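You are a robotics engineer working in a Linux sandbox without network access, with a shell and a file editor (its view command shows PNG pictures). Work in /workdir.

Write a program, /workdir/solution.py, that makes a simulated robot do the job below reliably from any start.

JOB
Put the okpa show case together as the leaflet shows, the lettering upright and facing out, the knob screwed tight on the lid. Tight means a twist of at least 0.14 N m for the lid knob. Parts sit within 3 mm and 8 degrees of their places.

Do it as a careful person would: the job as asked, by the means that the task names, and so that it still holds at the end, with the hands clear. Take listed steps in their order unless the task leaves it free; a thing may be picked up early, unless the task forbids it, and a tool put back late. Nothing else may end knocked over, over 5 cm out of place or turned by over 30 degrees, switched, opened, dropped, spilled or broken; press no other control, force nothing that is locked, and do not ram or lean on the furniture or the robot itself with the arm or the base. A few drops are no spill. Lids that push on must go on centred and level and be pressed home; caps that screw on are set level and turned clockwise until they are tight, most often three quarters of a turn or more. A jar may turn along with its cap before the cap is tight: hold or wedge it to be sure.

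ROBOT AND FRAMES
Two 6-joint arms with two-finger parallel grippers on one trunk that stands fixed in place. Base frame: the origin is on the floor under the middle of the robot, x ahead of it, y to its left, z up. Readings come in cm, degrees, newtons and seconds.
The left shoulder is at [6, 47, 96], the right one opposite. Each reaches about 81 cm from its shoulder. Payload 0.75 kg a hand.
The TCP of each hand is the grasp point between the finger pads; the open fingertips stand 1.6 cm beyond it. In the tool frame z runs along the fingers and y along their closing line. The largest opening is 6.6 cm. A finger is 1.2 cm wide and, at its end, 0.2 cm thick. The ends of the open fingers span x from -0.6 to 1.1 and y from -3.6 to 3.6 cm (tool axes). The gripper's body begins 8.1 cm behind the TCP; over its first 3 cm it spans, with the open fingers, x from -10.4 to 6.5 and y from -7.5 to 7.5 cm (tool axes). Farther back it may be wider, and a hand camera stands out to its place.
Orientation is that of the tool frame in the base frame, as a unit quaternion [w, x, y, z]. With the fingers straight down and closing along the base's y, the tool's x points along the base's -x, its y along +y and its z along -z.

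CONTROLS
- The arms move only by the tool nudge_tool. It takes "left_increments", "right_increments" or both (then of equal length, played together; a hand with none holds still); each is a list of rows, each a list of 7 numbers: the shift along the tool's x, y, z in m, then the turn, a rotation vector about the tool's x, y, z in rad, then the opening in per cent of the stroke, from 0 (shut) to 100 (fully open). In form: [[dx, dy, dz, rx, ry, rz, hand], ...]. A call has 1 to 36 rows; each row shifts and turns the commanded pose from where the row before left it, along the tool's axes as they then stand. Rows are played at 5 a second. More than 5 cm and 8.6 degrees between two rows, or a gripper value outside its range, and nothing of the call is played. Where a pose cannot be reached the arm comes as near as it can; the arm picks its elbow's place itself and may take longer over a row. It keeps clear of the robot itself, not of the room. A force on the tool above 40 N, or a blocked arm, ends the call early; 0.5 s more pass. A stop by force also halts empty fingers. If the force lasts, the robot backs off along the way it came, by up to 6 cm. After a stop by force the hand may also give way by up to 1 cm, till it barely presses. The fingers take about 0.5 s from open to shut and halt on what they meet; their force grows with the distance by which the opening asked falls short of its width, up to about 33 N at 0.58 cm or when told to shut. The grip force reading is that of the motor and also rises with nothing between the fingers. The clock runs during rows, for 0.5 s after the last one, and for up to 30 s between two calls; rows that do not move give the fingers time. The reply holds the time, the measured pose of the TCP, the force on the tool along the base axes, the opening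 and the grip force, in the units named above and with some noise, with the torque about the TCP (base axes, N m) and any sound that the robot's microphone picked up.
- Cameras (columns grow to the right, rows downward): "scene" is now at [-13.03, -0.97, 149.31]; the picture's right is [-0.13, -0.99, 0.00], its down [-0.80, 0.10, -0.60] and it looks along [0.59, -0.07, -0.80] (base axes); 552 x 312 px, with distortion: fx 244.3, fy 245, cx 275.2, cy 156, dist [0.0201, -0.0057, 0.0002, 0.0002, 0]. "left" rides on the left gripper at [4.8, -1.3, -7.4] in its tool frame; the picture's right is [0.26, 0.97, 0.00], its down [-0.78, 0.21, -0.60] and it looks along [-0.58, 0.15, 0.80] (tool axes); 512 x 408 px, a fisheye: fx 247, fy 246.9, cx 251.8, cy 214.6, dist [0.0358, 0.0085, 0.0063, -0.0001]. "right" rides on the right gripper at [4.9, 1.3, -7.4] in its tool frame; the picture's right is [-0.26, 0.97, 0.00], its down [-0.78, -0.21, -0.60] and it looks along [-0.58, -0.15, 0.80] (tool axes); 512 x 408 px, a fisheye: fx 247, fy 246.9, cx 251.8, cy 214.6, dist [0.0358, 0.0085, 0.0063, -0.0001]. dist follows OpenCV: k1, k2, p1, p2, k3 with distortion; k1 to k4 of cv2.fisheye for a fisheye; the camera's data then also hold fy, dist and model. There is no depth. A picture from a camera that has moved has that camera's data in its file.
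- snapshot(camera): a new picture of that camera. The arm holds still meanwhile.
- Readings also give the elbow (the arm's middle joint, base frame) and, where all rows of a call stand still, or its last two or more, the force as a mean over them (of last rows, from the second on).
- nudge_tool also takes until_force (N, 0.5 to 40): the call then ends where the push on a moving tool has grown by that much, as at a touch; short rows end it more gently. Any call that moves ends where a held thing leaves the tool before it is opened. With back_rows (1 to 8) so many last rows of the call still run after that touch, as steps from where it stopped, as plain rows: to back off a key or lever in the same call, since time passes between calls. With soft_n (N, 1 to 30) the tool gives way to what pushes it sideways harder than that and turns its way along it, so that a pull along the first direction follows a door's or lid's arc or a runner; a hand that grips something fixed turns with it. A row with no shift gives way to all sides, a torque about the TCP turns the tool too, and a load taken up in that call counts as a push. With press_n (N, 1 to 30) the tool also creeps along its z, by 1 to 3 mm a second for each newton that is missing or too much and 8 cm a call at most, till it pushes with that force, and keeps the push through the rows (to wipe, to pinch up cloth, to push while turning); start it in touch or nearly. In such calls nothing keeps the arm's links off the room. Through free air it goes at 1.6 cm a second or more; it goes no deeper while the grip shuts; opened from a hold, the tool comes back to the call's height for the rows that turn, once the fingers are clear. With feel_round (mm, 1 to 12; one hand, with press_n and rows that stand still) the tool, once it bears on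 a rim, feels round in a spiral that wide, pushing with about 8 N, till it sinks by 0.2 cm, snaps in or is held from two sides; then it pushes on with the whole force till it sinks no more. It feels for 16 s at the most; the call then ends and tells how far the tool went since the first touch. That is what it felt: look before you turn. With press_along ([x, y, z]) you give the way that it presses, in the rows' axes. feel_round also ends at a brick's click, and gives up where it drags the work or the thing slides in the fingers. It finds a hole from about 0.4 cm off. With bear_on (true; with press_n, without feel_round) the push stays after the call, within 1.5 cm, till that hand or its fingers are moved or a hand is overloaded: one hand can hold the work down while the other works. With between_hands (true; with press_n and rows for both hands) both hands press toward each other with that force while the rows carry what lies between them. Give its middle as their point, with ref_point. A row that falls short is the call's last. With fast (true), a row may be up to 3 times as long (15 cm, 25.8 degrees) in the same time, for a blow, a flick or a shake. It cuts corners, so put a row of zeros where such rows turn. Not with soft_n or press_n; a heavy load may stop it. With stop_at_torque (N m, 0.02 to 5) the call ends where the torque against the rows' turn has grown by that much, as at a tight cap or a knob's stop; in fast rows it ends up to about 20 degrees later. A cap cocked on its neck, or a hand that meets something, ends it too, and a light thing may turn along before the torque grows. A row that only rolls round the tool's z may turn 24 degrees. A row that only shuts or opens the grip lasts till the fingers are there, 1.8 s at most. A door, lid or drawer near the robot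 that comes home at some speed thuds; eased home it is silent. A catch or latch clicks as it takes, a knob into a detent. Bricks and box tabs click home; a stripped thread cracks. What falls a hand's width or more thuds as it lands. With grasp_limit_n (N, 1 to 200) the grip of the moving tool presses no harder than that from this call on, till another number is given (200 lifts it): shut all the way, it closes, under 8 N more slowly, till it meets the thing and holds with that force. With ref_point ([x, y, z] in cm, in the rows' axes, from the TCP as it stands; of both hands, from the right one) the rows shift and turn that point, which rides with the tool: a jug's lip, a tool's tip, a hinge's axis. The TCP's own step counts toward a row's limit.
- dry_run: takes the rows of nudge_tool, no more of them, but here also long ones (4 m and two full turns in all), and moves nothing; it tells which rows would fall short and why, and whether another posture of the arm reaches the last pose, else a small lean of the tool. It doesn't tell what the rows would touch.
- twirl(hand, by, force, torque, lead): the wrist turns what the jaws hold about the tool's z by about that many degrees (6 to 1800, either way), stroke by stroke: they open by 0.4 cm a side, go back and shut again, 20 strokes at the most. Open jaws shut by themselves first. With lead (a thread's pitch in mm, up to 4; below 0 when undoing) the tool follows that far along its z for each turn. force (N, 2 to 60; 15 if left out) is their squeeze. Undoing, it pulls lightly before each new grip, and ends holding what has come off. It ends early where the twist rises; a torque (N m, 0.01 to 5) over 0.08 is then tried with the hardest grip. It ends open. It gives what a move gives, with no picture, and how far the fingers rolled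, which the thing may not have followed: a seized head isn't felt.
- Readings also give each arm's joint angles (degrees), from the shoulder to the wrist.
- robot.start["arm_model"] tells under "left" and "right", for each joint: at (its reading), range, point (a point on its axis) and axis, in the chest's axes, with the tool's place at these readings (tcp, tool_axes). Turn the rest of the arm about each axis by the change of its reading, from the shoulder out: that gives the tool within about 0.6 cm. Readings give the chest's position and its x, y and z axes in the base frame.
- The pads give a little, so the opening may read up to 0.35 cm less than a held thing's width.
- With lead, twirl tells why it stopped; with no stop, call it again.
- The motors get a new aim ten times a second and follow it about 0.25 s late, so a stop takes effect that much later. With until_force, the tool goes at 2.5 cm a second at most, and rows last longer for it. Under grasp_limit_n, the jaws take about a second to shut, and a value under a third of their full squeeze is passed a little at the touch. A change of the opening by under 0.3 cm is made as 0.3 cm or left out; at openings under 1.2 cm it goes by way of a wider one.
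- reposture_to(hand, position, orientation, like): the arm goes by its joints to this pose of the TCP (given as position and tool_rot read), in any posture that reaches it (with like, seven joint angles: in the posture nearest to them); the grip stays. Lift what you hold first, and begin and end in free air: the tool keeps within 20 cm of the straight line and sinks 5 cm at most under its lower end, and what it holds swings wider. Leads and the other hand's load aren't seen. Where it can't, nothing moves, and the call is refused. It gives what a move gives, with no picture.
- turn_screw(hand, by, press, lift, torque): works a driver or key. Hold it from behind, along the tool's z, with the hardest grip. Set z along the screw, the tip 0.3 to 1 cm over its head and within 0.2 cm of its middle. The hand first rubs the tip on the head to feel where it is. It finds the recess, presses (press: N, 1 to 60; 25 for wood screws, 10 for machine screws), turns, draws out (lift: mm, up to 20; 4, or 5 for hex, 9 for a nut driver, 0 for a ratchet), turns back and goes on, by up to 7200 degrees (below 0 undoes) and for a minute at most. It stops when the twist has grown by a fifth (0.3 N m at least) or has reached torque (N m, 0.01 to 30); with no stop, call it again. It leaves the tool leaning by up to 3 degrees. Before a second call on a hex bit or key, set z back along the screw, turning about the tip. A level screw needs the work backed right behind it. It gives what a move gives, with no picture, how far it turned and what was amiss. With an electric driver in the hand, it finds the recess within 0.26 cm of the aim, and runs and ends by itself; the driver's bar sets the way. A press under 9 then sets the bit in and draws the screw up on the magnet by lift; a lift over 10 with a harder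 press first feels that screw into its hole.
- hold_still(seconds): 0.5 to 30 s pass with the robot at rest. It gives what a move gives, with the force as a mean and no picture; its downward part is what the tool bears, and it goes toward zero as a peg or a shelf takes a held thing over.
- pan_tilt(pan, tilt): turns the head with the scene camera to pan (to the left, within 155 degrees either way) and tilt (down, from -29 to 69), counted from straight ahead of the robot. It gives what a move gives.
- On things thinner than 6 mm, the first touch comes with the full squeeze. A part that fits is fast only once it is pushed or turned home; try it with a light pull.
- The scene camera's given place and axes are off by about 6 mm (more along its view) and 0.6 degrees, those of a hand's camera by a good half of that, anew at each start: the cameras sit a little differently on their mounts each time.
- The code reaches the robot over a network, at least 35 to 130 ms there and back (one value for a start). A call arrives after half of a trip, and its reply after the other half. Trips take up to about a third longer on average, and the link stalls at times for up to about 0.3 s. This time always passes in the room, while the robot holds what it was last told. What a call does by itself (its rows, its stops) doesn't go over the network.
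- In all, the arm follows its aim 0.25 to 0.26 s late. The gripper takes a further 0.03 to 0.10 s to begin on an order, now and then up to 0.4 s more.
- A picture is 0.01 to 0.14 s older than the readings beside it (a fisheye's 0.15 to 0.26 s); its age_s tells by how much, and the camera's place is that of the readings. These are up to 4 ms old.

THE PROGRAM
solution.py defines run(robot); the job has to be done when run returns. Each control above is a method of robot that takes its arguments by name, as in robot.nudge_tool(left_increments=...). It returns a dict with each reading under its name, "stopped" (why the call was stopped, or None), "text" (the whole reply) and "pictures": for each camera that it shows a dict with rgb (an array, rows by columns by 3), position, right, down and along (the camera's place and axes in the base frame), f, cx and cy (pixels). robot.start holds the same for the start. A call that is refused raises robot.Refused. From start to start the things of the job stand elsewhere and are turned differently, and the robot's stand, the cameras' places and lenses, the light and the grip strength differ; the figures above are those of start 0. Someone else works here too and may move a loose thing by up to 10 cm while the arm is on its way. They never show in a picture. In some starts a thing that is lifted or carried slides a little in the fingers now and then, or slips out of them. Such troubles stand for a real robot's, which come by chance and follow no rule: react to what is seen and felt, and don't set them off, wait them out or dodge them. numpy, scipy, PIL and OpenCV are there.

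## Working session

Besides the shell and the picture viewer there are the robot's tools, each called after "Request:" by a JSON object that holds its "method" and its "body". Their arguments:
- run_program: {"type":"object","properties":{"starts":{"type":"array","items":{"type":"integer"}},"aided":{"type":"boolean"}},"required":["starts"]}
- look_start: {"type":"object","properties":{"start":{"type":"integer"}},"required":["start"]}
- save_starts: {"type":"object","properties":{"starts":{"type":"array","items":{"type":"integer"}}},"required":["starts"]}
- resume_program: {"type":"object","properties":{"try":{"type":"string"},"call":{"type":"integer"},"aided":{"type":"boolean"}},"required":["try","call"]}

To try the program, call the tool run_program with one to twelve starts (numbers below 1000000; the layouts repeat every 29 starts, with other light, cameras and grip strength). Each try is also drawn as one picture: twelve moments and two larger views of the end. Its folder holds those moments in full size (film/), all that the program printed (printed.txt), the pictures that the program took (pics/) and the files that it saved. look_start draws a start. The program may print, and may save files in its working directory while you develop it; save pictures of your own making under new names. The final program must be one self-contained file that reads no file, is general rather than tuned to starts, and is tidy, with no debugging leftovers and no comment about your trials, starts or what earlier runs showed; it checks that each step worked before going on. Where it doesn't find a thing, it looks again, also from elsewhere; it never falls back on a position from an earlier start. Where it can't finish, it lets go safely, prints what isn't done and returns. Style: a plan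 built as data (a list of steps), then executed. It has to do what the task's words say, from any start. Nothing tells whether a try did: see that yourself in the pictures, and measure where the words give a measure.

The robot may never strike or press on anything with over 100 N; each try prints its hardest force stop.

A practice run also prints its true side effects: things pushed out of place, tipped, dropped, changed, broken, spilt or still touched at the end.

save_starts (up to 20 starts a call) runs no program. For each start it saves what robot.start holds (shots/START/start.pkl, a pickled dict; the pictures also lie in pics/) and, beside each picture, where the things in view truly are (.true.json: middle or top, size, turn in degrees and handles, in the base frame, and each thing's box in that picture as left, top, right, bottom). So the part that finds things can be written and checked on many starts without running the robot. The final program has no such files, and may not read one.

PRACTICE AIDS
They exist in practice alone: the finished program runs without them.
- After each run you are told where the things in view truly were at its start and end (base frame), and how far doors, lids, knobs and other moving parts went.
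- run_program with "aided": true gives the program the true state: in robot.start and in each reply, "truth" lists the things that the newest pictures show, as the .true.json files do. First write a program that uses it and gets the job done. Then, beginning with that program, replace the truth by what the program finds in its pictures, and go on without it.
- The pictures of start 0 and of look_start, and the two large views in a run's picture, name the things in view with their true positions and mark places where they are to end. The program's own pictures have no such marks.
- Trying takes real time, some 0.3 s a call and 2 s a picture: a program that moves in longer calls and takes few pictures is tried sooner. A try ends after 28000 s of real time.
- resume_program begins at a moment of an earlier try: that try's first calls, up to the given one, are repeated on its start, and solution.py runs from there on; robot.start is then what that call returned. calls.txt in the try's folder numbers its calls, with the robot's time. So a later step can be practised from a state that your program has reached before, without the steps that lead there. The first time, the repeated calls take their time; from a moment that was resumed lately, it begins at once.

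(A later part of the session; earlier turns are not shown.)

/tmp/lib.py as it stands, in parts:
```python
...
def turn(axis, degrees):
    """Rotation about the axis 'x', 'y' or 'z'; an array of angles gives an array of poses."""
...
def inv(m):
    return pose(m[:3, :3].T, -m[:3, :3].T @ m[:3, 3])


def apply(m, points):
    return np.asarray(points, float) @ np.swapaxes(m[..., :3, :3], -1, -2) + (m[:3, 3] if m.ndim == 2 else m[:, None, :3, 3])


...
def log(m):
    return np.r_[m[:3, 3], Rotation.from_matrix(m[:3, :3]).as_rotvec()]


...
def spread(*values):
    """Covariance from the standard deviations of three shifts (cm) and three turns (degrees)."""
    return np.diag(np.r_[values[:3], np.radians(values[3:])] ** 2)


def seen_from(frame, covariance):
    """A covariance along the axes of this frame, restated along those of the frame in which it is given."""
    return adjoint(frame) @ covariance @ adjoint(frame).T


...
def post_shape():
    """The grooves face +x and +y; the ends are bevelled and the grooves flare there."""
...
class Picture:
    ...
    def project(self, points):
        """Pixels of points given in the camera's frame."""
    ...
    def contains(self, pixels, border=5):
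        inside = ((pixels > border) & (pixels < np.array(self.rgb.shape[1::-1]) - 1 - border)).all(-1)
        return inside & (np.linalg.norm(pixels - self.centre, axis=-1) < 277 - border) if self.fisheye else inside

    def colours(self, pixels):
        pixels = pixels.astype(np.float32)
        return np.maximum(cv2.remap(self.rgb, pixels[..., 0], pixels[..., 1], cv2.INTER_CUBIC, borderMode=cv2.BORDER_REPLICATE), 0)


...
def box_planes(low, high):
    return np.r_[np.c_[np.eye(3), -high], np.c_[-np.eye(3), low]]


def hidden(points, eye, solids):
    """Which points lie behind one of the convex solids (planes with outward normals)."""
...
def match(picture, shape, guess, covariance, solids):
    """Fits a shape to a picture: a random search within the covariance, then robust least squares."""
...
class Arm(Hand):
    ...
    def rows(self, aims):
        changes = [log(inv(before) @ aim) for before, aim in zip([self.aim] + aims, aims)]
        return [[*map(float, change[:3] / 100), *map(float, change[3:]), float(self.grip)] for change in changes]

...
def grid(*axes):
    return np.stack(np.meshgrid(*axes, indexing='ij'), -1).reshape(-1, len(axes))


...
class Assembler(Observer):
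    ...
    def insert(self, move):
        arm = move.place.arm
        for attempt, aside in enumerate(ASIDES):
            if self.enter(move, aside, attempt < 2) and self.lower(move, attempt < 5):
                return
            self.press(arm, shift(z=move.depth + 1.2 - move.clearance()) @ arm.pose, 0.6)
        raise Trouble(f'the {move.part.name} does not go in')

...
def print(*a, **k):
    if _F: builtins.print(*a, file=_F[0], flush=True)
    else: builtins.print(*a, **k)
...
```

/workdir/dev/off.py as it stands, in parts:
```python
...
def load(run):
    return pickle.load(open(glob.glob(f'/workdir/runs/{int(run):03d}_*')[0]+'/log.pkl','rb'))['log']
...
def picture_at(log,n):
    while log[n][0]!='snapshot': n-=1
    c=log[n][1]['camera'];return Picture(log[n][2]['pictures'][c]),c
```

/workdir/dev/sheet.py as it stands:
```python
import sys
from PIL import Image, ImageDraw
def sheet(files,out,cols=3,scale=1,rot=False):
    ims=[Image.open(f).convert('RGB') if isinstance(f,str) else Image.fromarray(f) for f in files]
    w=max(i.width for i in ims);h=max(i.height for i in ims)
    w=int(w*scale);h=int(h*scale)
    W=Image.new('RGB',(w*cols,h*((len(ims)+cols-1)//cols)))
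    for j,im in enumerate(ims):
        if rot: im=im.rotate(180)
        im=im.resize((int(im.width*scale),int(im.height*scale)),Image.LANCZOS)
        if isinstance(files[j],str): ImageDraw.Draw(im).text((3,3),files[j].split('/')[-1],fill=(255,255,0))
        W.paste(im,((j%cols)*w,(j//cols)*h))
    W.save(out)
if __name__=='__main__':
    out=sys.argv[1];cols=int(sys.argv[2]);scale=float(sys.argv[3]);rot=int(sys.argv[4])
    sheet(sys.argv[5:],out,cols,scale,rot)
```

```bash
cd /workdir && export OMP_NUM_THREADS=1 && ls /tmp/m_017* | wc -l && cat > dev/m4.py <<'E'
import sys;sys.path.insert(0,'/workdir/dev')
from off import *
shape=post_shape();rows=[]
for run in sys.argv[1:]:
    R=pickle.load(open(f'/tmp/m_{run}.pkl','rb'));log=pickle.load(open(f'runs/{run}/log.pkl','rb'))['log']
    for r in R:
        if r['name']!='post' or r['wide'] or not r['good']: continue
        pic,_=picture_at(log,r['n']);own=[box_planes(*b) for b in shape.screens];other=r['solids'][:-len(own)];out=[]
        for a in(0,90,180,270):
            T=turn('z',a);g=inv(T)@r['camera'];m=match(pic,shape,g,seen_from(inv(g),spread(.05,.05,.1,.5,.5,1)),[p@T for p in other]+own)
            out.append((m.evidence,m.share,m.found.sum()) if m else (0,0,0))
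        out=np.array(out);rows.append((r['held'],r['own'],out))
        if out[1:,0].max()>out[0,0]-3: print(run[4:],r['n'],r['held'],r['own'],out[:,0].round(0),out[:,1].round(2),out[:,2])
for key in((0,0),(1,0),(1,1)):
    d=np.array([o[0,0]-o[1:,0].max() for h,w,o in rows if (h,w)==key]);s=np.array([o[0,1]-o[1:,1].max() for h,w,o in rows if (h,w)==key]);print(key,len(d),np.percentile(d,[0,5,25,50]),np.percentile(s,[0,5,25,50]))
E
python3 dev/m4.py 017_start1 017_start3 017_start5 017_start12 | tail -45
```

```text
12
start12 50 True False [36. 26. 27. 37.] [0.94 0.88 0.86 0.93] [179. 123. 160. 218.]
start12 56 True True [33. 23. 25. 36.] [0.88 0.84 0.87 0.88] [201. 132. 177. 242.]
start12 59 True True [34. 26. 29. 37.] [0.91 0.92 0.94 0.91] [211. 148. 192. 252.]
start12 60 True False [15. 11. 12. 16.] [0.82 0.74 0.89 0.96] [196. 125. 101. 174.]
start12 62 True True [37. 25. 29. 38.] [0.93 0.87 0.94 0.93] [215. 139. 192. 256.]
start12 63 True False [13.  8.  7. 13.] [0.82 0.68 0.79 0.96] [193. 114.  88. 171.]
start12 65 True True [36. 25. 28. 38.] [0.93 0.86 0.92 0.92] [216. 139. 189. 255.]
start12 67 True True [34. 23. 28. 37.] [0.87 0.85 0.92 0.91] [201. 135. 189. 251.]
start12 69 True False [12.  8.  7. 12.] [0.81 0.74 0.81 0.92] [178. 111.  79. 155.]
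start12 71 True False [13. 11.  8. 13.] [0.83 0.77 0.84 0.94] [170. 105.  76. 148.]
start12 76 False False [14.  9.  8. 13.] [0.81 0.75 0.81 0.9 ] [207. 142.  96. 165.]
start12 77 False False [24. 17. 21. 27.] [0.89 0.88 0.89 0.89] [105.  79. 110. 136.]
start12 83 False False [21. 21. 16. 11.] [0.97 0.98 0.92 0.92] [199. 201. 192. 121.]
start12 85 False False [20. 20. 18. 13.] [0.99 0.99 0.98 0.98] [192. 193. 203. 129.]
start12 89 True True [3. 5. 9. 4.] [0.64 0.66 0.72 0.67] [ 95. 114. 120.  59.]
start12 94 True True [13. 16. 10.  9.] [0.88 0.89 0.88 0.91] [120. 142.  96.  78.]
start12 97 True True [6. 8. 5. 2.] [0.81 0.82 0.72 0.66] [113. 134.  79.  57.]
start12 98 True False [18. 16. 10. 12.] [0.95 0.93 0.59 0.68] [175. 114. 113. 173.]
start12 100 True True [ 9. 11. 12.  7.] [0.83 0.85 0.82 0.78] [116. 139. 128.  86.]
start12 102 True True [ 9. 11.  7.  5.] [0.83 0.83 0.78 0.76] [115. 136.  86.  65.]
start12 112 False False [17. 19. 15. 11.] [0.94 0.94 0.86 0.84] [138. 169. 161. 102.]
start12 127 True True [30. 29. 24. 27.] [0.89 0.87 0.85 0.89] [202. 180. 140. 184.]
start12 128 True False [14. 13. 14. 11.] [0.94 0.94 0.88 0.91] [89. 88. 92. 59.]
start12 131 True False [15. 19. 15. 12.] [0.98 0.97 0.96 0.98] [ 81. 111.  86.  56.]
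start12 133 True True [26. 28. 23. 23.] [0.88 0.87 0.84 0.86] [199. 180. 138. 178.]
start12 137 True False [13. 18. 13.  8.] [0.97 0.97 0.96 0.96] [ 69. 100.  75.  44.]
start12 139 True False [13. 18. 13.  8.] [0.98 0.98 0.97 0.98] [64. 91. 68. 40.]
start12 144 False False [12. 16. 15.  8.] [0.95 0.96 0.95 0.89] [ 84. 104. 104.  62.]
start12 151 False False [17. 15. 12. 14.] [0.88 0.89 0.58 0.65] [203. 135. 130. 197.]
start12 153 False False [15. 13. 12. 14.] [0.91 0.91 0.53 0.6 ] [150. 116. 106. 141.]
start12 158 True True [30. 27. 25. 28.] [0.96 0.96 0.62 0.68] [216. 165. 149. 200.]
start12 161 True True [23. 21. 19. 20.] [0.96 0.97 0.57 0.61] [162. 137. 120. 144.]
start12 162 True False [12.  8.  9. 14.] [0.89 0.82 0.78 0.85] [64. 41. 58. 82.]
start12 164 True True [23. 28. 25. 21.] [0.94 0.96 0.63 0.61] [161. 170. 154. 146.]
start12 165 True False [11. 10. 13. 14.] [0.96 0.89 0.88 0.95] [49. 39. 56. 59.]
start12 167 True True [20. 19. 22. 19.] [0.92 0.94 0.6  0.59] [158. 133. 148. 141.]
start12 169 True True [22. 24. 21. 18.] [0.91 0.88 0.56 0.55] [155. 154. 138. 131.]
start12 171 True True [16. 19. 22. 24.] [0.65 0.89 0.56 0.61] [151. 154. 137. 181.]
start12 173 True False [12.  7. 12. 17.] [0.94 0.91 0.94 0.95] [51. 30. 50. 70.]
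start12 175 True False [12.  7. 12. 12.] [0.93 0.89 0.91 0.94] [43. 25. 41. 44.]
start12 180 False False [17. 10. 13. 20.] [0.96 0.9  0.87 0.93] [104.  63.  96. 137.]
start12 181 False False [21. 12. 10. 19.] [0.93 0.88 0.59 0.71] [213. 133. 130. 211.]
(0, 0) 70 [-9.13 -5.83 -2.04  1.83] [-0.25 -0.14 -0.04 -0.  ]
(1, 0) 80 [-5.4  -5.01 -1.98  2.08] [-0.21 -0.14 -0.01  0.  ]
(1, 1) 102 [-7.98 -5.51 -2.09  0.75] [-0.27 -0.15 -0.06 -0.01]
```

```bash
cd /workdir && export OMP_NUM_THREADS=1 && cat > dev/m5.py <<'E'
import sys;sys.path.insert(0,'/workdir/dev')
from off import *
ims=[];D=[]
for run in sys.argv[1:]:
    R=pickle.load(open(f'/tmp/m_{run}.pkl','rb'));log=pickle.load(open(f'runs/{run}/log.pkl','rb'))['log']
    for r in [r for r in R if r['name']=='post' and not r['wide'] and r['good'] and r['share']>.8]:
        pic,_=picture_at(log,r['n']);eye=r['camera'][:3,3]
        for k in range(4):
            T=turn('z',90*k);ys=np.linspace(-1.3,1.3,53);zs=np.linspace(1,14.5,55);P=apply(T,grid([1.0],ys,zs))
            e=apply(inv(T),eye)
            cosine=(e[0]-1)/np.hypot(e[0]-1,e[1])
            if cosine<.35: continue
            px=pic.project(apply(inv(r['camera']),P));ok=(pic.contains(px)&~hidden(P,eye,r['solids'])).reshape(53,55)
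            if ok.all(0).sum()<12: continue
            c=pic.colours(px.reshape(53,55,2));D.append((k<2,c,ok,cosine,np.linalg.norm(np.diff(px.reshape(53,55,2),axis=0),axis=2).mean()*20))
pickle.dump(D,open('/tmp/faces.pkl','wb'));print(len(D))
rng=np.random.default_rng(0);rows=[]
for g in(True,False):
    S=[d for d in D if d[0]==g];S=[S[i] for i in rng.choice(len(S),42,replace=False)]
    T=[np.pad((d[1]*(.3+.7*d[2][...,None])).transpose(1,0,2),((2,2),(2,2),(0,0))) for d in S];rows+=[np.hstack(T[i:i+14]) for i in(0,14,28)]
cv2.imwrite('pics/a.png',cv2.resize(np.vstack(rows).clip(0,255).astype(np.uint8)[...,::-1],None,fx=2,fy=2))
E
python3 dev/m5.py 017_start1 017_start3 017_start5 017_start12 017_start14 017_start26 017_start2 017_start17
```

```text
462
```

View /workdir/pics/a.png

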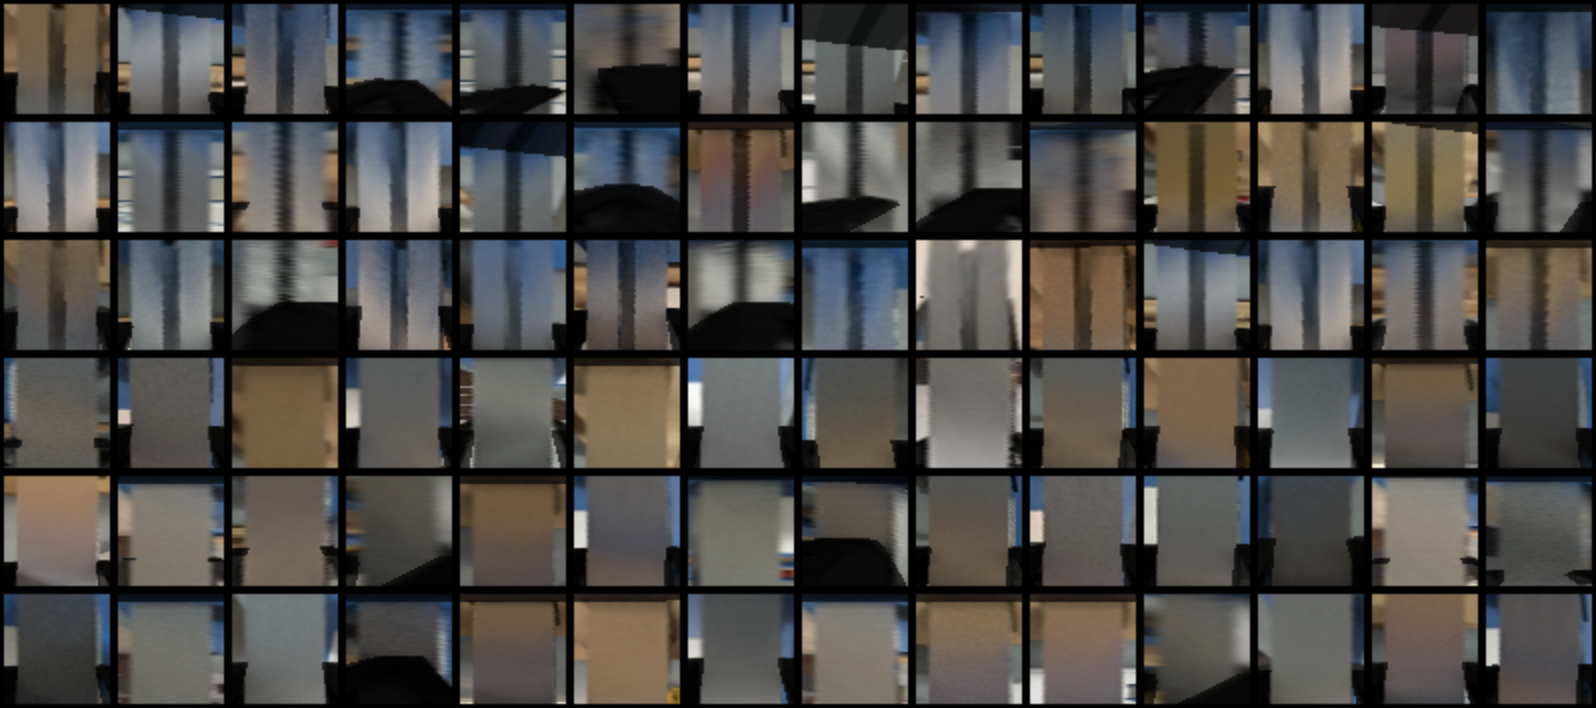

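```bash
cd /workdir && python3 - <<'E'
import pickle,numpy as np
np.set_printoptions(precision=2,suppress=True,linewidth=200)
D=pickle.load(open('/tmp/faces.pkl','rb'))
for half,side in((0,11),(2,11),(2,12),(3,12)):
    V=[]
    for g,c,ok,cos,px in D:
        L=c.sum(2)+20;m=ok.all(0);p=np.median(L[:,m]/L[26-side:27+side][:,m].mean(0),1)
        V.append((g,p[26-half:27+half].min()/np.sqrt(p[26-side]*p[26+side]),cos,px))
    V=np.array(V)
    for lo,hi in((.35,.5),(.5,1.1)):
        s=(V[:,2]>lo)&(V[:,2]<=hi);print(half,side,lo,s.sum(),'groove',np.percentile(V[s&(V[:,0]==1),1],[50,90,99,100]),'plain',np.percentile(V[s&(V[:,0]==0),1],[0,1,10,50]))
E
```

```text
0 11 0.35 23 groove [0.42 0.56 0.57 0.57] plain [1. 1. 1. 1.]
0 11 0.5 439 groove [0.45 0.59 0.77 0.81] plain [0.99 0.99 1.   1.  ]
2 11 0.35 23 groove [0.42 0.56 0.56 0.56] plain [0.99 0.99 0.99 1.  ]
2 11 0.5 439 groove [0.43 0.57 0.71 0.76] plain [0.98 0.99 0.99 1.  ]
2 12 0.35 23 groove [0.42 0.55 0.56 0.56] plain [0.99 0.99 0.99 0.99]
2 12 0.5 439 groove [0.43 0.57 0.71 0.75] plain [0.98 0.99 0.99 1.  ]
3 12 0.35 23 groove [0.42 0.55 0.56 0.56] plain [0.99 0.99 0.99 0.99]
3 12 0.5 439 groove [0.43 0.55 0.71 0.75] plain [0.98 0.99 0.99 1.  ]
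```

```bash
cd /workdir && wc -l src/*.py && cat build.sh && cat src/c1*.py src/c2*.py src/c3*.py
```

```text
   178 src/c1_geometry.py
   183 src/c2_shapes.py
   190 src/c3_vision.py
   196 src/c4_world.py
   133 src/c5_arm.py
   320 src/c6_planning.py
   143 src/c7_finding.py
   368 src/c8_job.py
   424 src/c9_skills.py
  2135 total
#!/bin/bash
# build.sh EXPERIMENT : development build
cd /workdir
cat src/c*.py dev/common.py "$@" dev/tail.py > solution.py
python3 -m py_compile solution.py
"""Builds the okpa show case: plinth, posts, panes, top frame, lid and knob.

Lengths are in cm and angles in degrees.  A pose is a 4 x 4 matrix; a small change of a pose is a
6-vector (shift, rotation vector in radians) along its own axes.
"""
import contextlib
import itertools
from collections import Counter
from dataclasses import astuple, dataclass, field, replace
from functools import cached_property

import cv2
import numpy as np
from scipy.ndimage import gaussian_filter1d, maximum_filter1d
from scipy.optimize import linprog
from scipy.sparse.csgraph import dijkstra
from scipy.spatial import ConvexHull
from scipy.spatial.transform import Rotation

X, Y, Z = np.eye(3)


class Trouble(Exception):
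    """A step did not work out."""


class NoWay(Trouble):
    """An arm has no clear way to its goal."""


# ---------------------------------------------------------------------------------------- geometry

def pose(rotation=np.eye(3), position=(0, 0, 0)):
    out = np.eye(4)
    out[:3, :3], out[:3, 3] = rotation, position
    return out


def shift(x=0.0, y=0.0, z=0.0):
    return pose(position=(x, y, z))


def turn(axis, degrees):
    """Rotation about the axis 'x', 'y' or 'z'; an array of angles gives an array of poses."""
    angle = np.radians(degrees)
    i, j = {'x': (1, 2), 'y': (2, 0), 'z': (0, 1)}[axis]
    out = np.tile(np.eye(4), np.shape(angle) + (1, 1))
    out[..., i, i] = out[..., j, j] = np.cos(angle)
    out[..., j, i], out[..., i, j] = np.sin(angle), -np.sin(angle)
    return out


def inv(m):
    return pose(m[:3, :3].T, -m[:3, :3].T @ m[:3, 3])


def apply(m, points):
    return np.asarray(points, float) @ np.swapaxes(m[..., :3, :3], -1, -2) + (m[:3, 3] if m.ndim == 2 else m[:, None, :3, 3])


def exp(change):
    return pose(Rotation.from_rotvec(change[3:]).as_matrix(), change[:3])


def log(m):
    return np.r_[m[:3, 3], Rotation.from_matrix(m[:3, :3]).as_rotvec()]


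def adjoint(m):
    r = m[:3, :3]
    return np.block([[r, np.cross(m[:3, 3], r.T).T], [np.zeros((3, 3)), r]])


def unit(v):
    return v / (np.linalg.norm(v, axis=-1, keepdims=True) + 1e-12)


def dot(a, b):
    return (a * b).sum(-1)


def ramp(values, low, high):
    return np.clip((values - low) / (high - low), 0, 1)


def spread(*values):
    """Covariance from the standard deviations of three shifts (cm) and three turns (degrees)."""
    return np.diag(np.r_[values[:3], np.radians(values[3:])] ** 2)


def seen_from(frame, covariance):
    """A covariance along the axes of this frame, restated along those of the frame in which it is given."""
    return adjoint(frame) @ covariance @ adjoint(frame).T


def apart(a, b):
    """Distance and angle between two poses."""
    change = log(inv(a) @ b)
    return np.linalg.norm(change[:3]), np.degrees(np.linalg.norm(change[3:]))


def between(a, b, step=1.0, angle=3.0):
    """Poses on the straight way from a (left out) to b."""
    distance, degrees = apart(a, b)
    count = int(max(1, np.ceil(distance / step), np.ceil(degrees / angle)))
    return [a @ exp(log(inv(a) @ b) * (i + 1) / count) for i in range(count)]


def heading(m):
    return np.degrees(np.arctan2(m[1, 0], m[0, 0]))


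def wrap(degrees, period=360.0):
    return (degrees + period / 2) % period - period / 2


def flat(x, y, z, yaw):
    return shift(x, y, z) @ turn('z', yaw)


def pointing(azimuth, tilt, roll=0.0):
    """Tool orientation: fingers down, then tilted toward the azimuth, the camera on the low side."""
    return turn('z', azimuth) @ turn('y', 180 - tilt) @ turn('z', roll)


# -------------------------------------------------------------------------------------- kinematics

JOINT_RANGE = np.array([[-175, -104, 2, -175, -105, -175], [175, 70, 178, 175, 126, 175]], float)
UPPER_ARM, FOREARM, WRIST_TO_TCP = np.array([6.0, 0.0, 30.0]), 30.0, 20.0
REACH = 58.7


def shoulder(side):
    return np.array([6.0, 47.0 * side, 96.0])


def links(q, side):
    """Frames after each joint, then the tool's; q may be an array of postures."""
    q = np.moveaxis(np.asarray(q, float), -1, 0)
    steps = [shift(*shoulder(side)) @ turn('z', -side * q[0]), turn('y', q[1]),
             shift(*UPPER_ARM) @ turn('y', q[2] - 90), shift(FOREARM) @ turn('x', -side * q[3]),
             turn('y', q[4]), turn('x', -side * q[5]), shift(WRIST_TO_TCP) @ turn('y', 90)]
    return list(itertools.accumulate(steps, np.matmul))


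def forward(q, side):
    return links(q, side)[-1]


def screws(q, side):
    """Twist of the tool in the base frame for each radian of each joint."""
    axes = (-side * Z, Y, Y, -side * X, Y, -side * X)
    return np.array([adjoint(link)[:, 3:] @ axis for link, axis in zip(links(q, side), axes)]).T


def stretch(tool, side):
    """Distance from the shoulder to the wrist."""
    return np.linalg.norm(tool[:3, 3] - WRIST_TO_TCP * tool[:3, 2] - shoulder(side))


def inverse(tool, side):
    """Joint angles for a tool pose, elbow up and wrist bent the usual way."""
    wrist = tool[:3, 3] - WRIST_TO_TCP * tool[:3, 2] - shoulder(side)
    upper, span = np.linalg.norm(UPPER_ARM), np.linalg.norm(wrist)
    crank = np.degrees(np.arctan2(UPPER_ARM[0], UPPER_ARM[2]))

    def corner(a, b, opposite):
        return np.degrees(np.arccos(np.clip((a * a + b * b - opposite ** 2) / (2 * a * b), -1, 1)))

    waist = np.degrees(np.arctan2(wrist[1], wrist[0]))
    lift = np.degrees(np.arccos(wrist[2] / span)) - corner(upper, span, FOREARM) - crank
    elbow = 180 - corner(upper, FOREARM, span) + crank
    r = inv(turn('z', waist) @ turn('y', lift + elbow - 90)) @ tool @ turn('y', -90)
    first, bend, last = np.degrees([np.arctan2(r[1, 0], -r[2, 0]), np.arccos(np.clip(r[0, 0], -1, 1)),
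                                    np.arctan2(r[0, 1], r[0, 2])])
    return np.array([-side * waist, lift, elbow, -side * first, bend, -side * last])


# ------------------------------------------------------------------------------------------ shapes

@dataclass
class Edge:
    """An edge between two faces, and how its inner side looks as an outline and with both faces in view."""
    start: np.ndarray
    end: np.ndarray
    normal: np.ndarray
    other: np.ndarray
    outline: str
    crease: str = 'crease'

    def moved(self, by):
        return Edge(*apply(by, [self.start, self.end]), *[by[:3, :3] @ n for n in (self.normal, self.other)], self.outline, self.crease)


@dataclass
class Shape:
    """Edges for the cameras, boxes (low and high corner) for collisions, and boxes that block the view.

    The shape counts as seen where this share of the points on its edges is found, and at least so many.
    """
    edges: list
    boxes: list
    screens: list | None = None
    share: float = 0.45
    least: int = 20

    def __post_init__(self):
        self.screens = self.boxes if self.screens is None else self.screens

    @cached_property
    def columns(self):
        return [np.array(column) for column in zip(*map(astuple, self.edges))]

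    def points(self, spacing=1.5):
        return np.vstack([box_points(low, high, spacing) for low, high in self.boxes])


def box_points(low, high, spacing):
    axes = [np.linspace(a, b, int(np.ceil((b - a) / spacing)) + 1) for a, b in zip(low, high)]
    grid = np.stack(np.meshgrid(*axes), -1).reshape(-1, 3)
    return grid[(np.isclose(grid, low) | np.isclose(grid, high)).any(1)]


def oblong(half_x, half_y, x=0.0, y=0.0):
    return [(x + half_x, y + half_y), (x - half_x, y + half_y), (x - half_x, y - half_y), (x + half_x, y - half_y)]


def block(half_x, half_y, bottom, top, x=0.0, y=0.0):
    return np.array([x - half_x, y - half_y, bottom]), np.array([x + half_x, y + half_y, top])


def prism(outline, bottom, top, cue, which='top bottom sides'):
    """Edges of an upright prism; a clockwise outline gives those of a hole."""
    outline = np.array(outline, float)
    normals = [unit(np.array([dy, -dx, 0])) for dx, dy in np.roll(outline, -1, 0) - outline]
    edges = []
    for i, (a, b) in enumerate(zip(outline, np.roll(outline, -1, 0))):
        if 'top' in which:
            edges.append(Edge(np.r_[a, top], np.r_[b, top], Z, normals[i], cue))
        if 'bottom' in which:
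            edges.append(Edge(np.r_[a, bottom], np.r_[b, bottom], -Z, normals[i], cue))
        if 'sides' in which and np.cross(normals[i - 1], normals[i])[2] > 0:
            edges.append(Edge(np.r_[a, bottom], np.r_[a, top], normals[i - 1], normals[i], cue))
    return edges


def mark(outline, height, cue):
    return [Edge(e.start, e.end, Z, Z, cue, cue) for e in prism(outline, height, height, cue, 'top')]


def lathe(profile, cue, count=12):
    """Edges of a turned body, from its radius at each height; only its outline is looked for."""
    rings = np.array([np.c_[circle(radius, count), np.full(count, height)] for radius, height in profile])
    faces = unit(np.cross(np.roll(rings[:-1], -1, 1) - rings[:-1], rings[1:] - rings[:-1]))
    faces = np.concatenate([np.tile(-Z, (1, count, 1)), faces, np.tile(Z, (1, count, 1))])
    return ([Edge(ring[i - 1], ring[i], faces[k, i - 1], faces[k + 1, i - 1], cue, '') for k, ring in enumerate(rings) for i in range(count)]
            + [Edge(rings[k, i], rings[k + 1, i], faces[k + 1, i - 1], faces[k + 1, i], cue, '')
               for k in range(len(rings) - 1) for i in range(count)])


def circle(radius, count):
    angles = 2 * np.pi * np.arange(count) / count
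    return np.c_[np.cos(angles), np.sin(angles)] * radius


CORNERS = ((1, 1), (-1, 1), (-1, -1), (1, -1))
CASE_HALF, SOCKET_AT = (13.0, 9.5), np.array([11.5, 8.0])
PLINTH_TOP, SOCKET_DEPTH, SOCKET_HALF = 2.6, 2.0, 1.05
POST_HALF, POST_LENGTH, GROOVE_HALF, GROOVE_DEPTH, BEVEL = 1.0, 15.5, 0.2, 0.5, (0.15, 0.3)
PANE_HEIGHT, PANE_HALF, LONG_PANE, SHORT_PANE = 12.6, 0.15, 10.9, 7.4
FRAME_HEIGHT, FRAME_INNER, FRAME_SOCKET = 1.8, (10.0, 6.5), 0.8
LID_HALF, LID_PLATE, LID_PLUG, BOSS_RADIUS, BOSS_TOP, STUD_TOP = (11.18, 7.68), (0.7, 1.3), (9.9, 6.4), 1.3, 2.7, 3.8
KNOB_RADIUS, KNOB_HEIGHT, STUD_RADIUS, THREAD_START = 1.65, 2.4, 0.29, 3.1
BOARD_HALF, BOARD_TOP, RACK_TOP = (16.0, 14.0), 0.9, 2.7
POST_RACK = block(2.3, 11.5, BOARD_TOP, RACK_TOP, 12.55, 1.5)
POST_STANDS = [flat(12.55, y, BOARD_TOP, yaw) for y, yaw in ((-7.5, 0), (-1.5, 180), (4.5, -90), (10.5, 90))]
SLOTS, SLOT_HALF, COMB_AT, COMB_HALF, COMB_TOP = (3.62, 7.32, 11.02, 14.72), 0.22, 5.0, 0.78, 3.14
PANE_STANDS = [flat(x, 0, BOARD_TOP, -90) for x in SLOTS]
LEAFLET, LEAFLET_LEAN = (42.0, 31.0), 38.0


def plinth_shape():
    edges = prism(oblong(*CASE_HALF), 0, PLINTH_TOP, 'blue') + mark(oblong(10, 6.5), PLINTH_TOP + 0.08, '-blue')
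    for corner in CORNERS:
        edges += mark(oblong(SOCKET_HALF, SOCKET_HALF, *SOCKET_AT * corner), PLINTH_TOP, '-light')
    return Shape(edges, [block(*CASE_HALF, 0, PLINTH_TOP)])


def post_shape():
    """The grooves face +x and +y; the ends are bevelled and the grooves flare there."""
    (inset, rise), a, g, d = BEVEL, POST_HALF, GROOVE_HALF, POST_HALF - GROOVE_DEPTH

    def outline(a, g):
        return [(-a, -a), (a, -a), (a, -g), (d, -g), (d, g), (a, g), (a, a), (g, a), (g, d), (-g, d), (-g, a), (-a, a)]

    edges = prism(outline(a, g), rise, POST_LENGTH - rise, 'any', 'sides')
    for end, up, which in ((0, -1, 'bottom'), (POST_LENGTH, 1, 'top')):
        level = end - up * rise
        for outer, inner in zip(prism(outline(a, g), level, level, 'any', which), prism(outline(a - inset, g + inset), end, end, 'any', which)):
            if outer.start @ outer.other > d + 0.1:
                bevel = unit(outer.other * rise + inner.normal * inset)
                edges += [Edge(inner.start, inner.end, inner.normal, bevel, 'any'), Edge(outer.start, outer.end, outer.other, bevel, 'any')]
    cores = [((-a, -a), (d, d)), ((d, -a), (a, -g)), ((-a, d), (-g, a)), ((g, g), (a, a))]
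    return Shape(edges, [block(a, a, 0, POST_LENGTH)], [(np.r_[low, rise], np.r_[high, POST_LENGTH - rise]) for low, high in cores])


def pane_shape(half_length):
    edges = [replace(edge, crease='') for edge in prism(oblong(half_length, PANE_HALF), 0, PANE_HEIGHT, 'glass')]
    return Shape(edges, [block(half_length, PANE_HALF, 0, PANE_HEIGHT)], [], 0.25, 10)


def frame_shape():
    (a, b), (c, d) = CASE_HALF, FRAME_INNER
    edges = prism(oblong(a, b), 0, FRAME_HEIGHT, 'blue') + prism(oblong(c, d)[::-1], 0, FRAME_HEIGHT, 'blue')
    return Shape(edges, [block((a - c) / 2, b, 0, FRAME_HEIGHT, x=s * (a + c) / 2) for s in (1, -1)]
                 + [block(a, (b - d) / 2, 0, FRAME_HEIGHT, y=s * (b + d) / 2) for s in (1, -1)])


def lid_shape():
    edges = prism(oblong(*LID_HALF), *LID_PLATE, 'light') + lathe([(BOSS_RADIUS, LID_PLATE[1]), (BOSS_RADIUS, BOSS_TOP)], 'any')
    return Shape(edges + lathe([(STUD_RADIUS, BOSS_TOP), (STUD_RADIUS, STUD_TOP)], 'any', 6),
                 [block(*LID_HALF, *LID_PLATE), block(*LID_PLUG, 0, LID_PLATE[0]), block(0.85, 0.85, LID_PLATE[1], BOSS_TOP)])


def knob_shape():
    profile = [(KNOB_RADIUS - 0.02, 0), (KNOB_RADIUS, KNOB_HEIGHT - 0.24), (KNOB_RADIUS - 0.2, KNOB_HEIGHT)]
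    return Shape(lathe(profile, 'red'), [block(1.3, 1.3, 0, KNOB_HEIGHT)], [block(1, 1, 0, KNOB_HEIGHT)], least=10)


def post_board_shape():
    return Shape(prism(oblong(*BOARD_HALF), 0, BOARD_TOP, 'wood'), [block(*BOARD_HALF, 0, BOARD_TOP), POST_RACK])


def pane_board_shape():
    """The panes stand in the slots of two combs."""
    plate, edges = block(*BOARD_HALF, 0, BOARD_TOP), prism(oblong(*BOARD_HALF), 0, BOARD_TOP, 'wood')
    teeth = [((b - a) / 2 - SLOT_HALF, (a + b) / 2, y) for a, b in zip(SLOTS, SLOTS[1:]) for y in (COMB_AT, -COMB_AT)]
    for half, x, y in teeth:
        edges += prism(oblong(half, COMB_HALF, x, y), BOARD_TOP, COMB_TOP, 'any', 'top sides')
    return Shape(edges, [plate] + [block(np.ptp(SLOTS) / 2 + 1.6, COMB_HALF, BOARD_TOP, COMB_TOP, np.mean(SLOTS), y) for y in (COMB_AT, -COMB_AT)],
                 [plate] + [block(half, COMB_HALF, BOARD_TOP, COMB_TOP, x, y) for half, x, y in teeth])


def leaflet_shape():
    """It leans back from its foot; the boxes are steps behind its face."""
    run, rise = LEAFLET[1] / 12 * np.array([np.sin(np.radians(LEAFLET_LEAN)), np.cos(np.radians(LEAFLET_LEAN))])
    return Shape([], [block(run, LEAFLET[0] / 2, 0, (i + 1) * rise, (i + 1.5) * run) for i in range(12)], [])


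def finger_corners(opening, side):
    """Corners of the hull of one finger, in the tool frame."""
    sections = [(1.56, (-0.13, 0.83), (0.0, 0.23)), (-4.5, (-2.3, 2.7), (0.4, 2.9)), (-8.1, (-2.6, 2.7), (0.4, 3.6))]
    return np.array([(x, side * (y + opening / 2), z) for z, xs, ys in sections for x in xs for y in ys])


PAD = np.array([[0.35, 0, -0.5], [0.35, 0, 0.4], [0.35, 0, 1.3]])
CAMERA_BOX = block(2.0, 2.6, -11.0, -6.6, x=4.8)
BODY_BOXES = [block(2.8, 7.5, -11.0, -8.1), block(3.9, 2.6, -15.2, -9.8, x=-6.7), block(4.0, 4.0, -22.0, -11.0)]
GRIPPER_BOXES = [CAMERA_BOX, *BODY_BOXES]


# ------------------------------------------------------------------------------------------ vision

class Picture:
    def __init__(self, data):
        self.rgb = np.asarray(data['rgb'], np.float32)
        self.focal, self.centre = np.array([data['f'], data.get('fy', data['f'])]), np.array([data['cx'], data['cy']])
        self.dist, self.fisheye = np.r_[data.get('dist', []), np.zeros(5)], data.get('model') == 'fisheye'
        axes = np.array([data['right'], data['down'], data['along']]).T
        self.given = pose(Rotation.from_matrix(axes).as_matrix(), data['position'])
        self.grain = np.percentile(np.linalg.norm(gaussian_filter1d(cv2.blur(self.rgb, (1, 5))[::8], 0.6, axis=1, order=1), axis=2), 25) * 1.25

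    def project(self, points):
        """Pixels of points given in the camera's frame."""
        k, xy = self.dist, points[..., :2]
        if self.fisheye:
            radius = np.linalg.norm(xy, axis=-1, keepdims=True) + 1e-9
            t = np.minimum(np.arctan2(radius, points[..., 2:]), 1.6)
            return xy / radius * t * (1 + k[0] * t ** 2 + k[1] * t ** 4 + k[2] * t ** 6 + k[3] * t ** 8) * self.focal + self.centre
        xy = xy / np.maximum(points[..., 2:], 1e-3)
        r2 = np.minimum((xy ** 2).sum(-1, keepdims=True), 3)
        return xy * (1 + k[0] * r2 + k[1] * r2 ** 2) * self.focal + self.centre

    def contains(self, pixels, border=5):
        inside = ((pixels > border) & (pixels < np.array(self.rgb.shape[1::-1]) - 1 - border)).all(-1)
        return inside & (np.linalg.norm(pixels - self.centre, axis=-1) < 277 - border) if self.fisheye else inside

    def colours(self, pixels):
        pixels = pixels.astype(np.float32)
        return np.maximum(cv2.remap(self.rgb, pixels[..., 0], pixels[..., 1], cv2.INTER_CUBIC, borderMode=cv2.BORDER_REPLICATE), 0)


def cues(rgb):
    red, green, blue = np.moveaxis(rgb, -1, 0)
    total = red + green + blue + 30
    return {'blue': (blue - red) / total * 4, 'wood': (red - blue) / total * 7, 'red': (red - green) / total * 3,
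            'light': np.log(total) * 2.5}


def glass_edges(colour):
    """How much each step along lines of colours is like that onto a clear, faintly green pane: strength and likeness."""
    light, green = colour.mean(-1), colour[..., 1] - colour[..., 0]
    steps = 6.5 * gaussian_filter1d(np.stack([light / 5, green]), 2.4, axis=2, order=1)
    light = gaussian_filter1d(light, 2.4, axis=1)
    due = np.stack([(105 - light) * 0.3 / 5, 0.08 * light + 1])
    size = np.linalg.norm(due, axis=0)
    strength = (steps * due).sum(0) / size ** 2
    stray = np.linalg.norm(steps - np.clip(strength, 0, 1.9) * due, axis=0) / size
    return strength, np.clip(1.5 * strength - 0.3, 0, 0.9) / (1 + maximum_filter1d(stray, 7, axis=1) ** 4)


def box_planes(low, high):
    return np.r_[np.c_[np.eye(3), -high], np.c_[-np.eye(3), low]]


def hidden(points, eye, solids):
    """Which points lie behind one of the convex solids (planes with outward normals)."""
    out = np.zeros(len(points), bool)
    for planes in solids:
        near, far = points @ planes[:, :3].T + planes[:, 3] + 0.03, planes[:, :3] @ eye + planes[:, 3] + 0.03
        crossing = near / np.where(near == far, 1e-9, near - far)
        enter, leave = np.where(near > far, crossing, 0).max(1), np.where(near <= far, crossing, 1).min(1)
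        out |= np.maximum(enter, 0) < np.minimum(leave, 1)
    return out


@dataclass
class Probes:
    """Points on the visible edges of a shape, with the edge's direction and its inner side."""
    point: np.ndarray
    along: np.ndarray
    inward: np.ndarray
    cue: np.ndarray
    edge: np.ndarray


def probes(shape, camera, picture, solids, spacing=4.0):
    """The camera's pose and the solids are given in the shape's frame."""
    start, end, normal, other, outline, crease = shape.columns
    eye, to_camera, along = camera[:3, 3], inv(camera), unit(end - start)
    sight = unit(np.cross(along, np.cross(eye - start, along)))
    (averted, facing), drawn = np.sort([dot(sight, normal), dot(sight, other)], 0), dot(normal, other) > 0.999
    cue, inward = np.where(averted > 0, crease, outline), np.where(drawn[:, None], np.cross(normal, along), -normal - other)
    edgewise = (cue == 'glass') & (np.abs(unit(eye - (start + end) / 2)[:, 1]) < 0.3)
    pixels = picture.project(apply(to_camera, np.linspace(start, end, 40, axis=1)))
    lengths = np.cumsum(np.linalg.norm(np.diff(pixels, axis=1, prepend=pixels[:, :1]), axis=2), 1)
    margin = np.where(crease == '', 1, 3)
    span = lengths[:, -1] - 2 * margin
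    counts = np.minimum(span // spacing + 1, 40).astype(int) * ((facing > 0.1 * drawn) & (cue != '') & ~edgewise & (span > 0))
    edge = np.repeat(np.arange(len(counts)), counts)
    places = [np.interp(margin[i] + span[i] * (np.arange(n) + 0.5) / n, lengths[i], np.linspace(0, 1, 40)) for i, n in enumerate(counts) if n]
    point = start[edge] + np.concatenate([[], *places])[:, None] * (end - start)[edge]
    seen = picture.contains(picture.project(apply(to_camera, point))) & ~hidden(point, eye, solids)
    return Probes(point[seen], *[column[edge[seen]] for column in (along, inward, cue)], edge[seen]) if seen.sum() >= shape.least else None


def scan(picture, camera, probe, width):
    """Looks across each probe: pixel, normal, offsets, gradient in linear light, and likeness to the edge."""
    to_camera = inv(camera)
    pixel, ahead, inside = (picture.project(apply(to_camera, probe.point + 0.01 * d)) for d in (0, probe.along, probe.inward))
    tangent = unit(ahead - pixel)
    normal = tangent[:, ::-1] * [1, -1]
    normal *= np.where(((inside - pixel) * normal).sum(1) < 0, -1, 1)[:, None]
    offsets = np.arange(-width - 4, width + 4.1, 0.5)
    line = pixel[:, None] + normal[:, None] * offsets[:, None]
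    colour = np.mean([picture.colours(line + tangent[:, None] * k) for k in range(-2, 3)], 0)
    contrast, gradient = (np.linalg.norm(gaussian_filter1d(c, 1.2, axis=1, order=1), axis=2) for c in (colour, colour ** 2))
    contrast = np.maximum(contrast - picture.grain, 0)
    likeness = contrast / (contrast + 2.5) * picture.contains(line, 1)
    maps = cues(colour)
    for cue in set(probe.cue) - {'any'}:
        rows = probe.cue == cue
        if cue == 'crease':
            likeness[rows] *= 0.5
        elif cue == 'glass':
            wide = np.mean([picture.colours(line[rows] + tangent[rows, None] * k) for k in range(-4, 5)], 0)
            gradient[rows], likeness[rows] = glass_edges(wide)
            likeness[rows] *= picture.contains(line[rows], 1)
        else:
            level = maps[cue.strip('-')][rows] * (-1 if cue[0] == '-' else 1)
            likeness[rows] *= np.clip(2 * (np.roll(level, -5, 1) - np.roll(level, 5, 1)) - 0.2, 0, 1)
    return pixel, normal, offsets[8:-8], gradient[:, 8:-8], likeness[:, 8:-8]


def nearest_edges(offsets, gradient, likeness):
    """For each probe the offset of the best edge near it, to a fraction of a pixel, and its likeness."""
    rows = np.arange(len(gradient))
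    likeness = likeness * (gradient >= np.roll(gradient, 1, 1)) * (gradient >= np.roll(gradient, -1, 1))
    likeness[:, [0, -1]] = 0
    at = np.clip((likeness * np.exp(-0.5 * (offsets / 1.5) ** 2)).argmax(1), 1, len(offsets) - 2)
    before, top, after = (gradient[rows, at + k] for k in (-1, 0, 1))
    return offsets[at] + np.clip(0.25 * (before - after) / np.minimum(before - 2 * top + after, -1e-6), -0.5, 0.5), likeness[rows, at]


@dataclass
class Match:
    """Camera pose in a shape's frame as its edges give it, with the information and the share of edges found."""
    camera: np.ndarray
    information: np.ndarray
    slope: np.ndarray
    share: float
    good: bool
    evidence: float
    probe: Probes  # DEV
    found: np.ndarray  # DEV


def match(picture, shape, guess, covariance, solids):
    """Fits a shape to a picture: a random search within the covariance, then robust least squares."""
    random, prior, change = np.random.default_rng(0), np.linalg.inv(covariance), np.zeros(6)
    width = None
    for finishing in range(8):
        camera = guess @ exp(change)
        probe = probes(shape, camera, picture, solids)
        if probe is None:
            return None
        base = picture.project(apply(inv(camera), probe.point))
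        motion = np.stack([picture.project(apply(inv(guess @ exp(change + 1e-4 * d)), probe.point)) - base for d in np.eye(6)], -1) / 1e-4
        if width is None:
            doubt = np.percentile(np.sqrt(np.einsum('nij,jk,nik->n', motion, covariance, motion)), 75)
            width, scope = float(np.clip(np.ceil(2.5 * doubt), 4, 32)), 1.0
        pixel, normal, offsets, gradient, likeness = scan(picture, camera, probe, width)
        jacobian, rows = np.einsum('ni,nij->nj', normal, motion), np.arange(len(pixel))
        weight = np.minimum(1, 5 / np.bincount(probe.edge)[probe.edge])
        if width >= 4:
            mean, scatter = np.zeros(6), covariance * scope ** 2 * 1.5
            for blur in width / np.array([5, 7, 10, 14, 20]):
                score = gaussian_filter1d(maximum_filter1d(likeness ** 2, 2 * int(blur) + 1, axis=1), 2 * blur, axis=1, mode='constant')
                trials = random.multivariate_normal(mean, scatter, 1200, method='eigh', check_valid='ignore')
                columns = np.clip(np.rint(2 * (trials @ jacobian.T + width)).astype(int), 0, len(offsets) - 1)
                total = score[rows, columns] @ np.sqrt(weight) - 0.25 * np.einsum('ni,ij,nj->n', trials + change, prior, trials + change)
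                best = trials[np.argsort(-total)[:50]]
                mean, scatter = best.mean(0), np.cov(best.T) * 1.5
            change, width, scope = change + mean, (np.ceil(width * 0.45) if width > 9 else 3.0), scope * 0.45
            continue
        (offset, quality), step = nearest_edges(offsets, gradient, likeness), np.zeros(6)
        for _ in range(8):
            trust = weight * quality ** 2 * (quality > 0.12) / (1 + ((offset - jacobian @ step) / (0.3 * width)) ** 2) ** 2 / 0.35 ** 2
            information = jacobian.T @ (jacobian * trust[:, None])
            step = np.linalg.solve(information + prior, jacobian.T @ (trust * offset) - prior @ change)
        change, width = change + step, width - 0.5
        if width < 2:
            break
    residual = offset - jacobian @ step
    found = (quality > 0.2) & (np.abs(residual) < 1)
    good = found.mean() >= shape.share and found.sum() >= shape.least
    return Match(guess @ exp(change), information, jacobian.T @ (trust * residual), found.mean(), good, weight @ (found - shape.share)
                 , probe, found  # DEV
                 )
```

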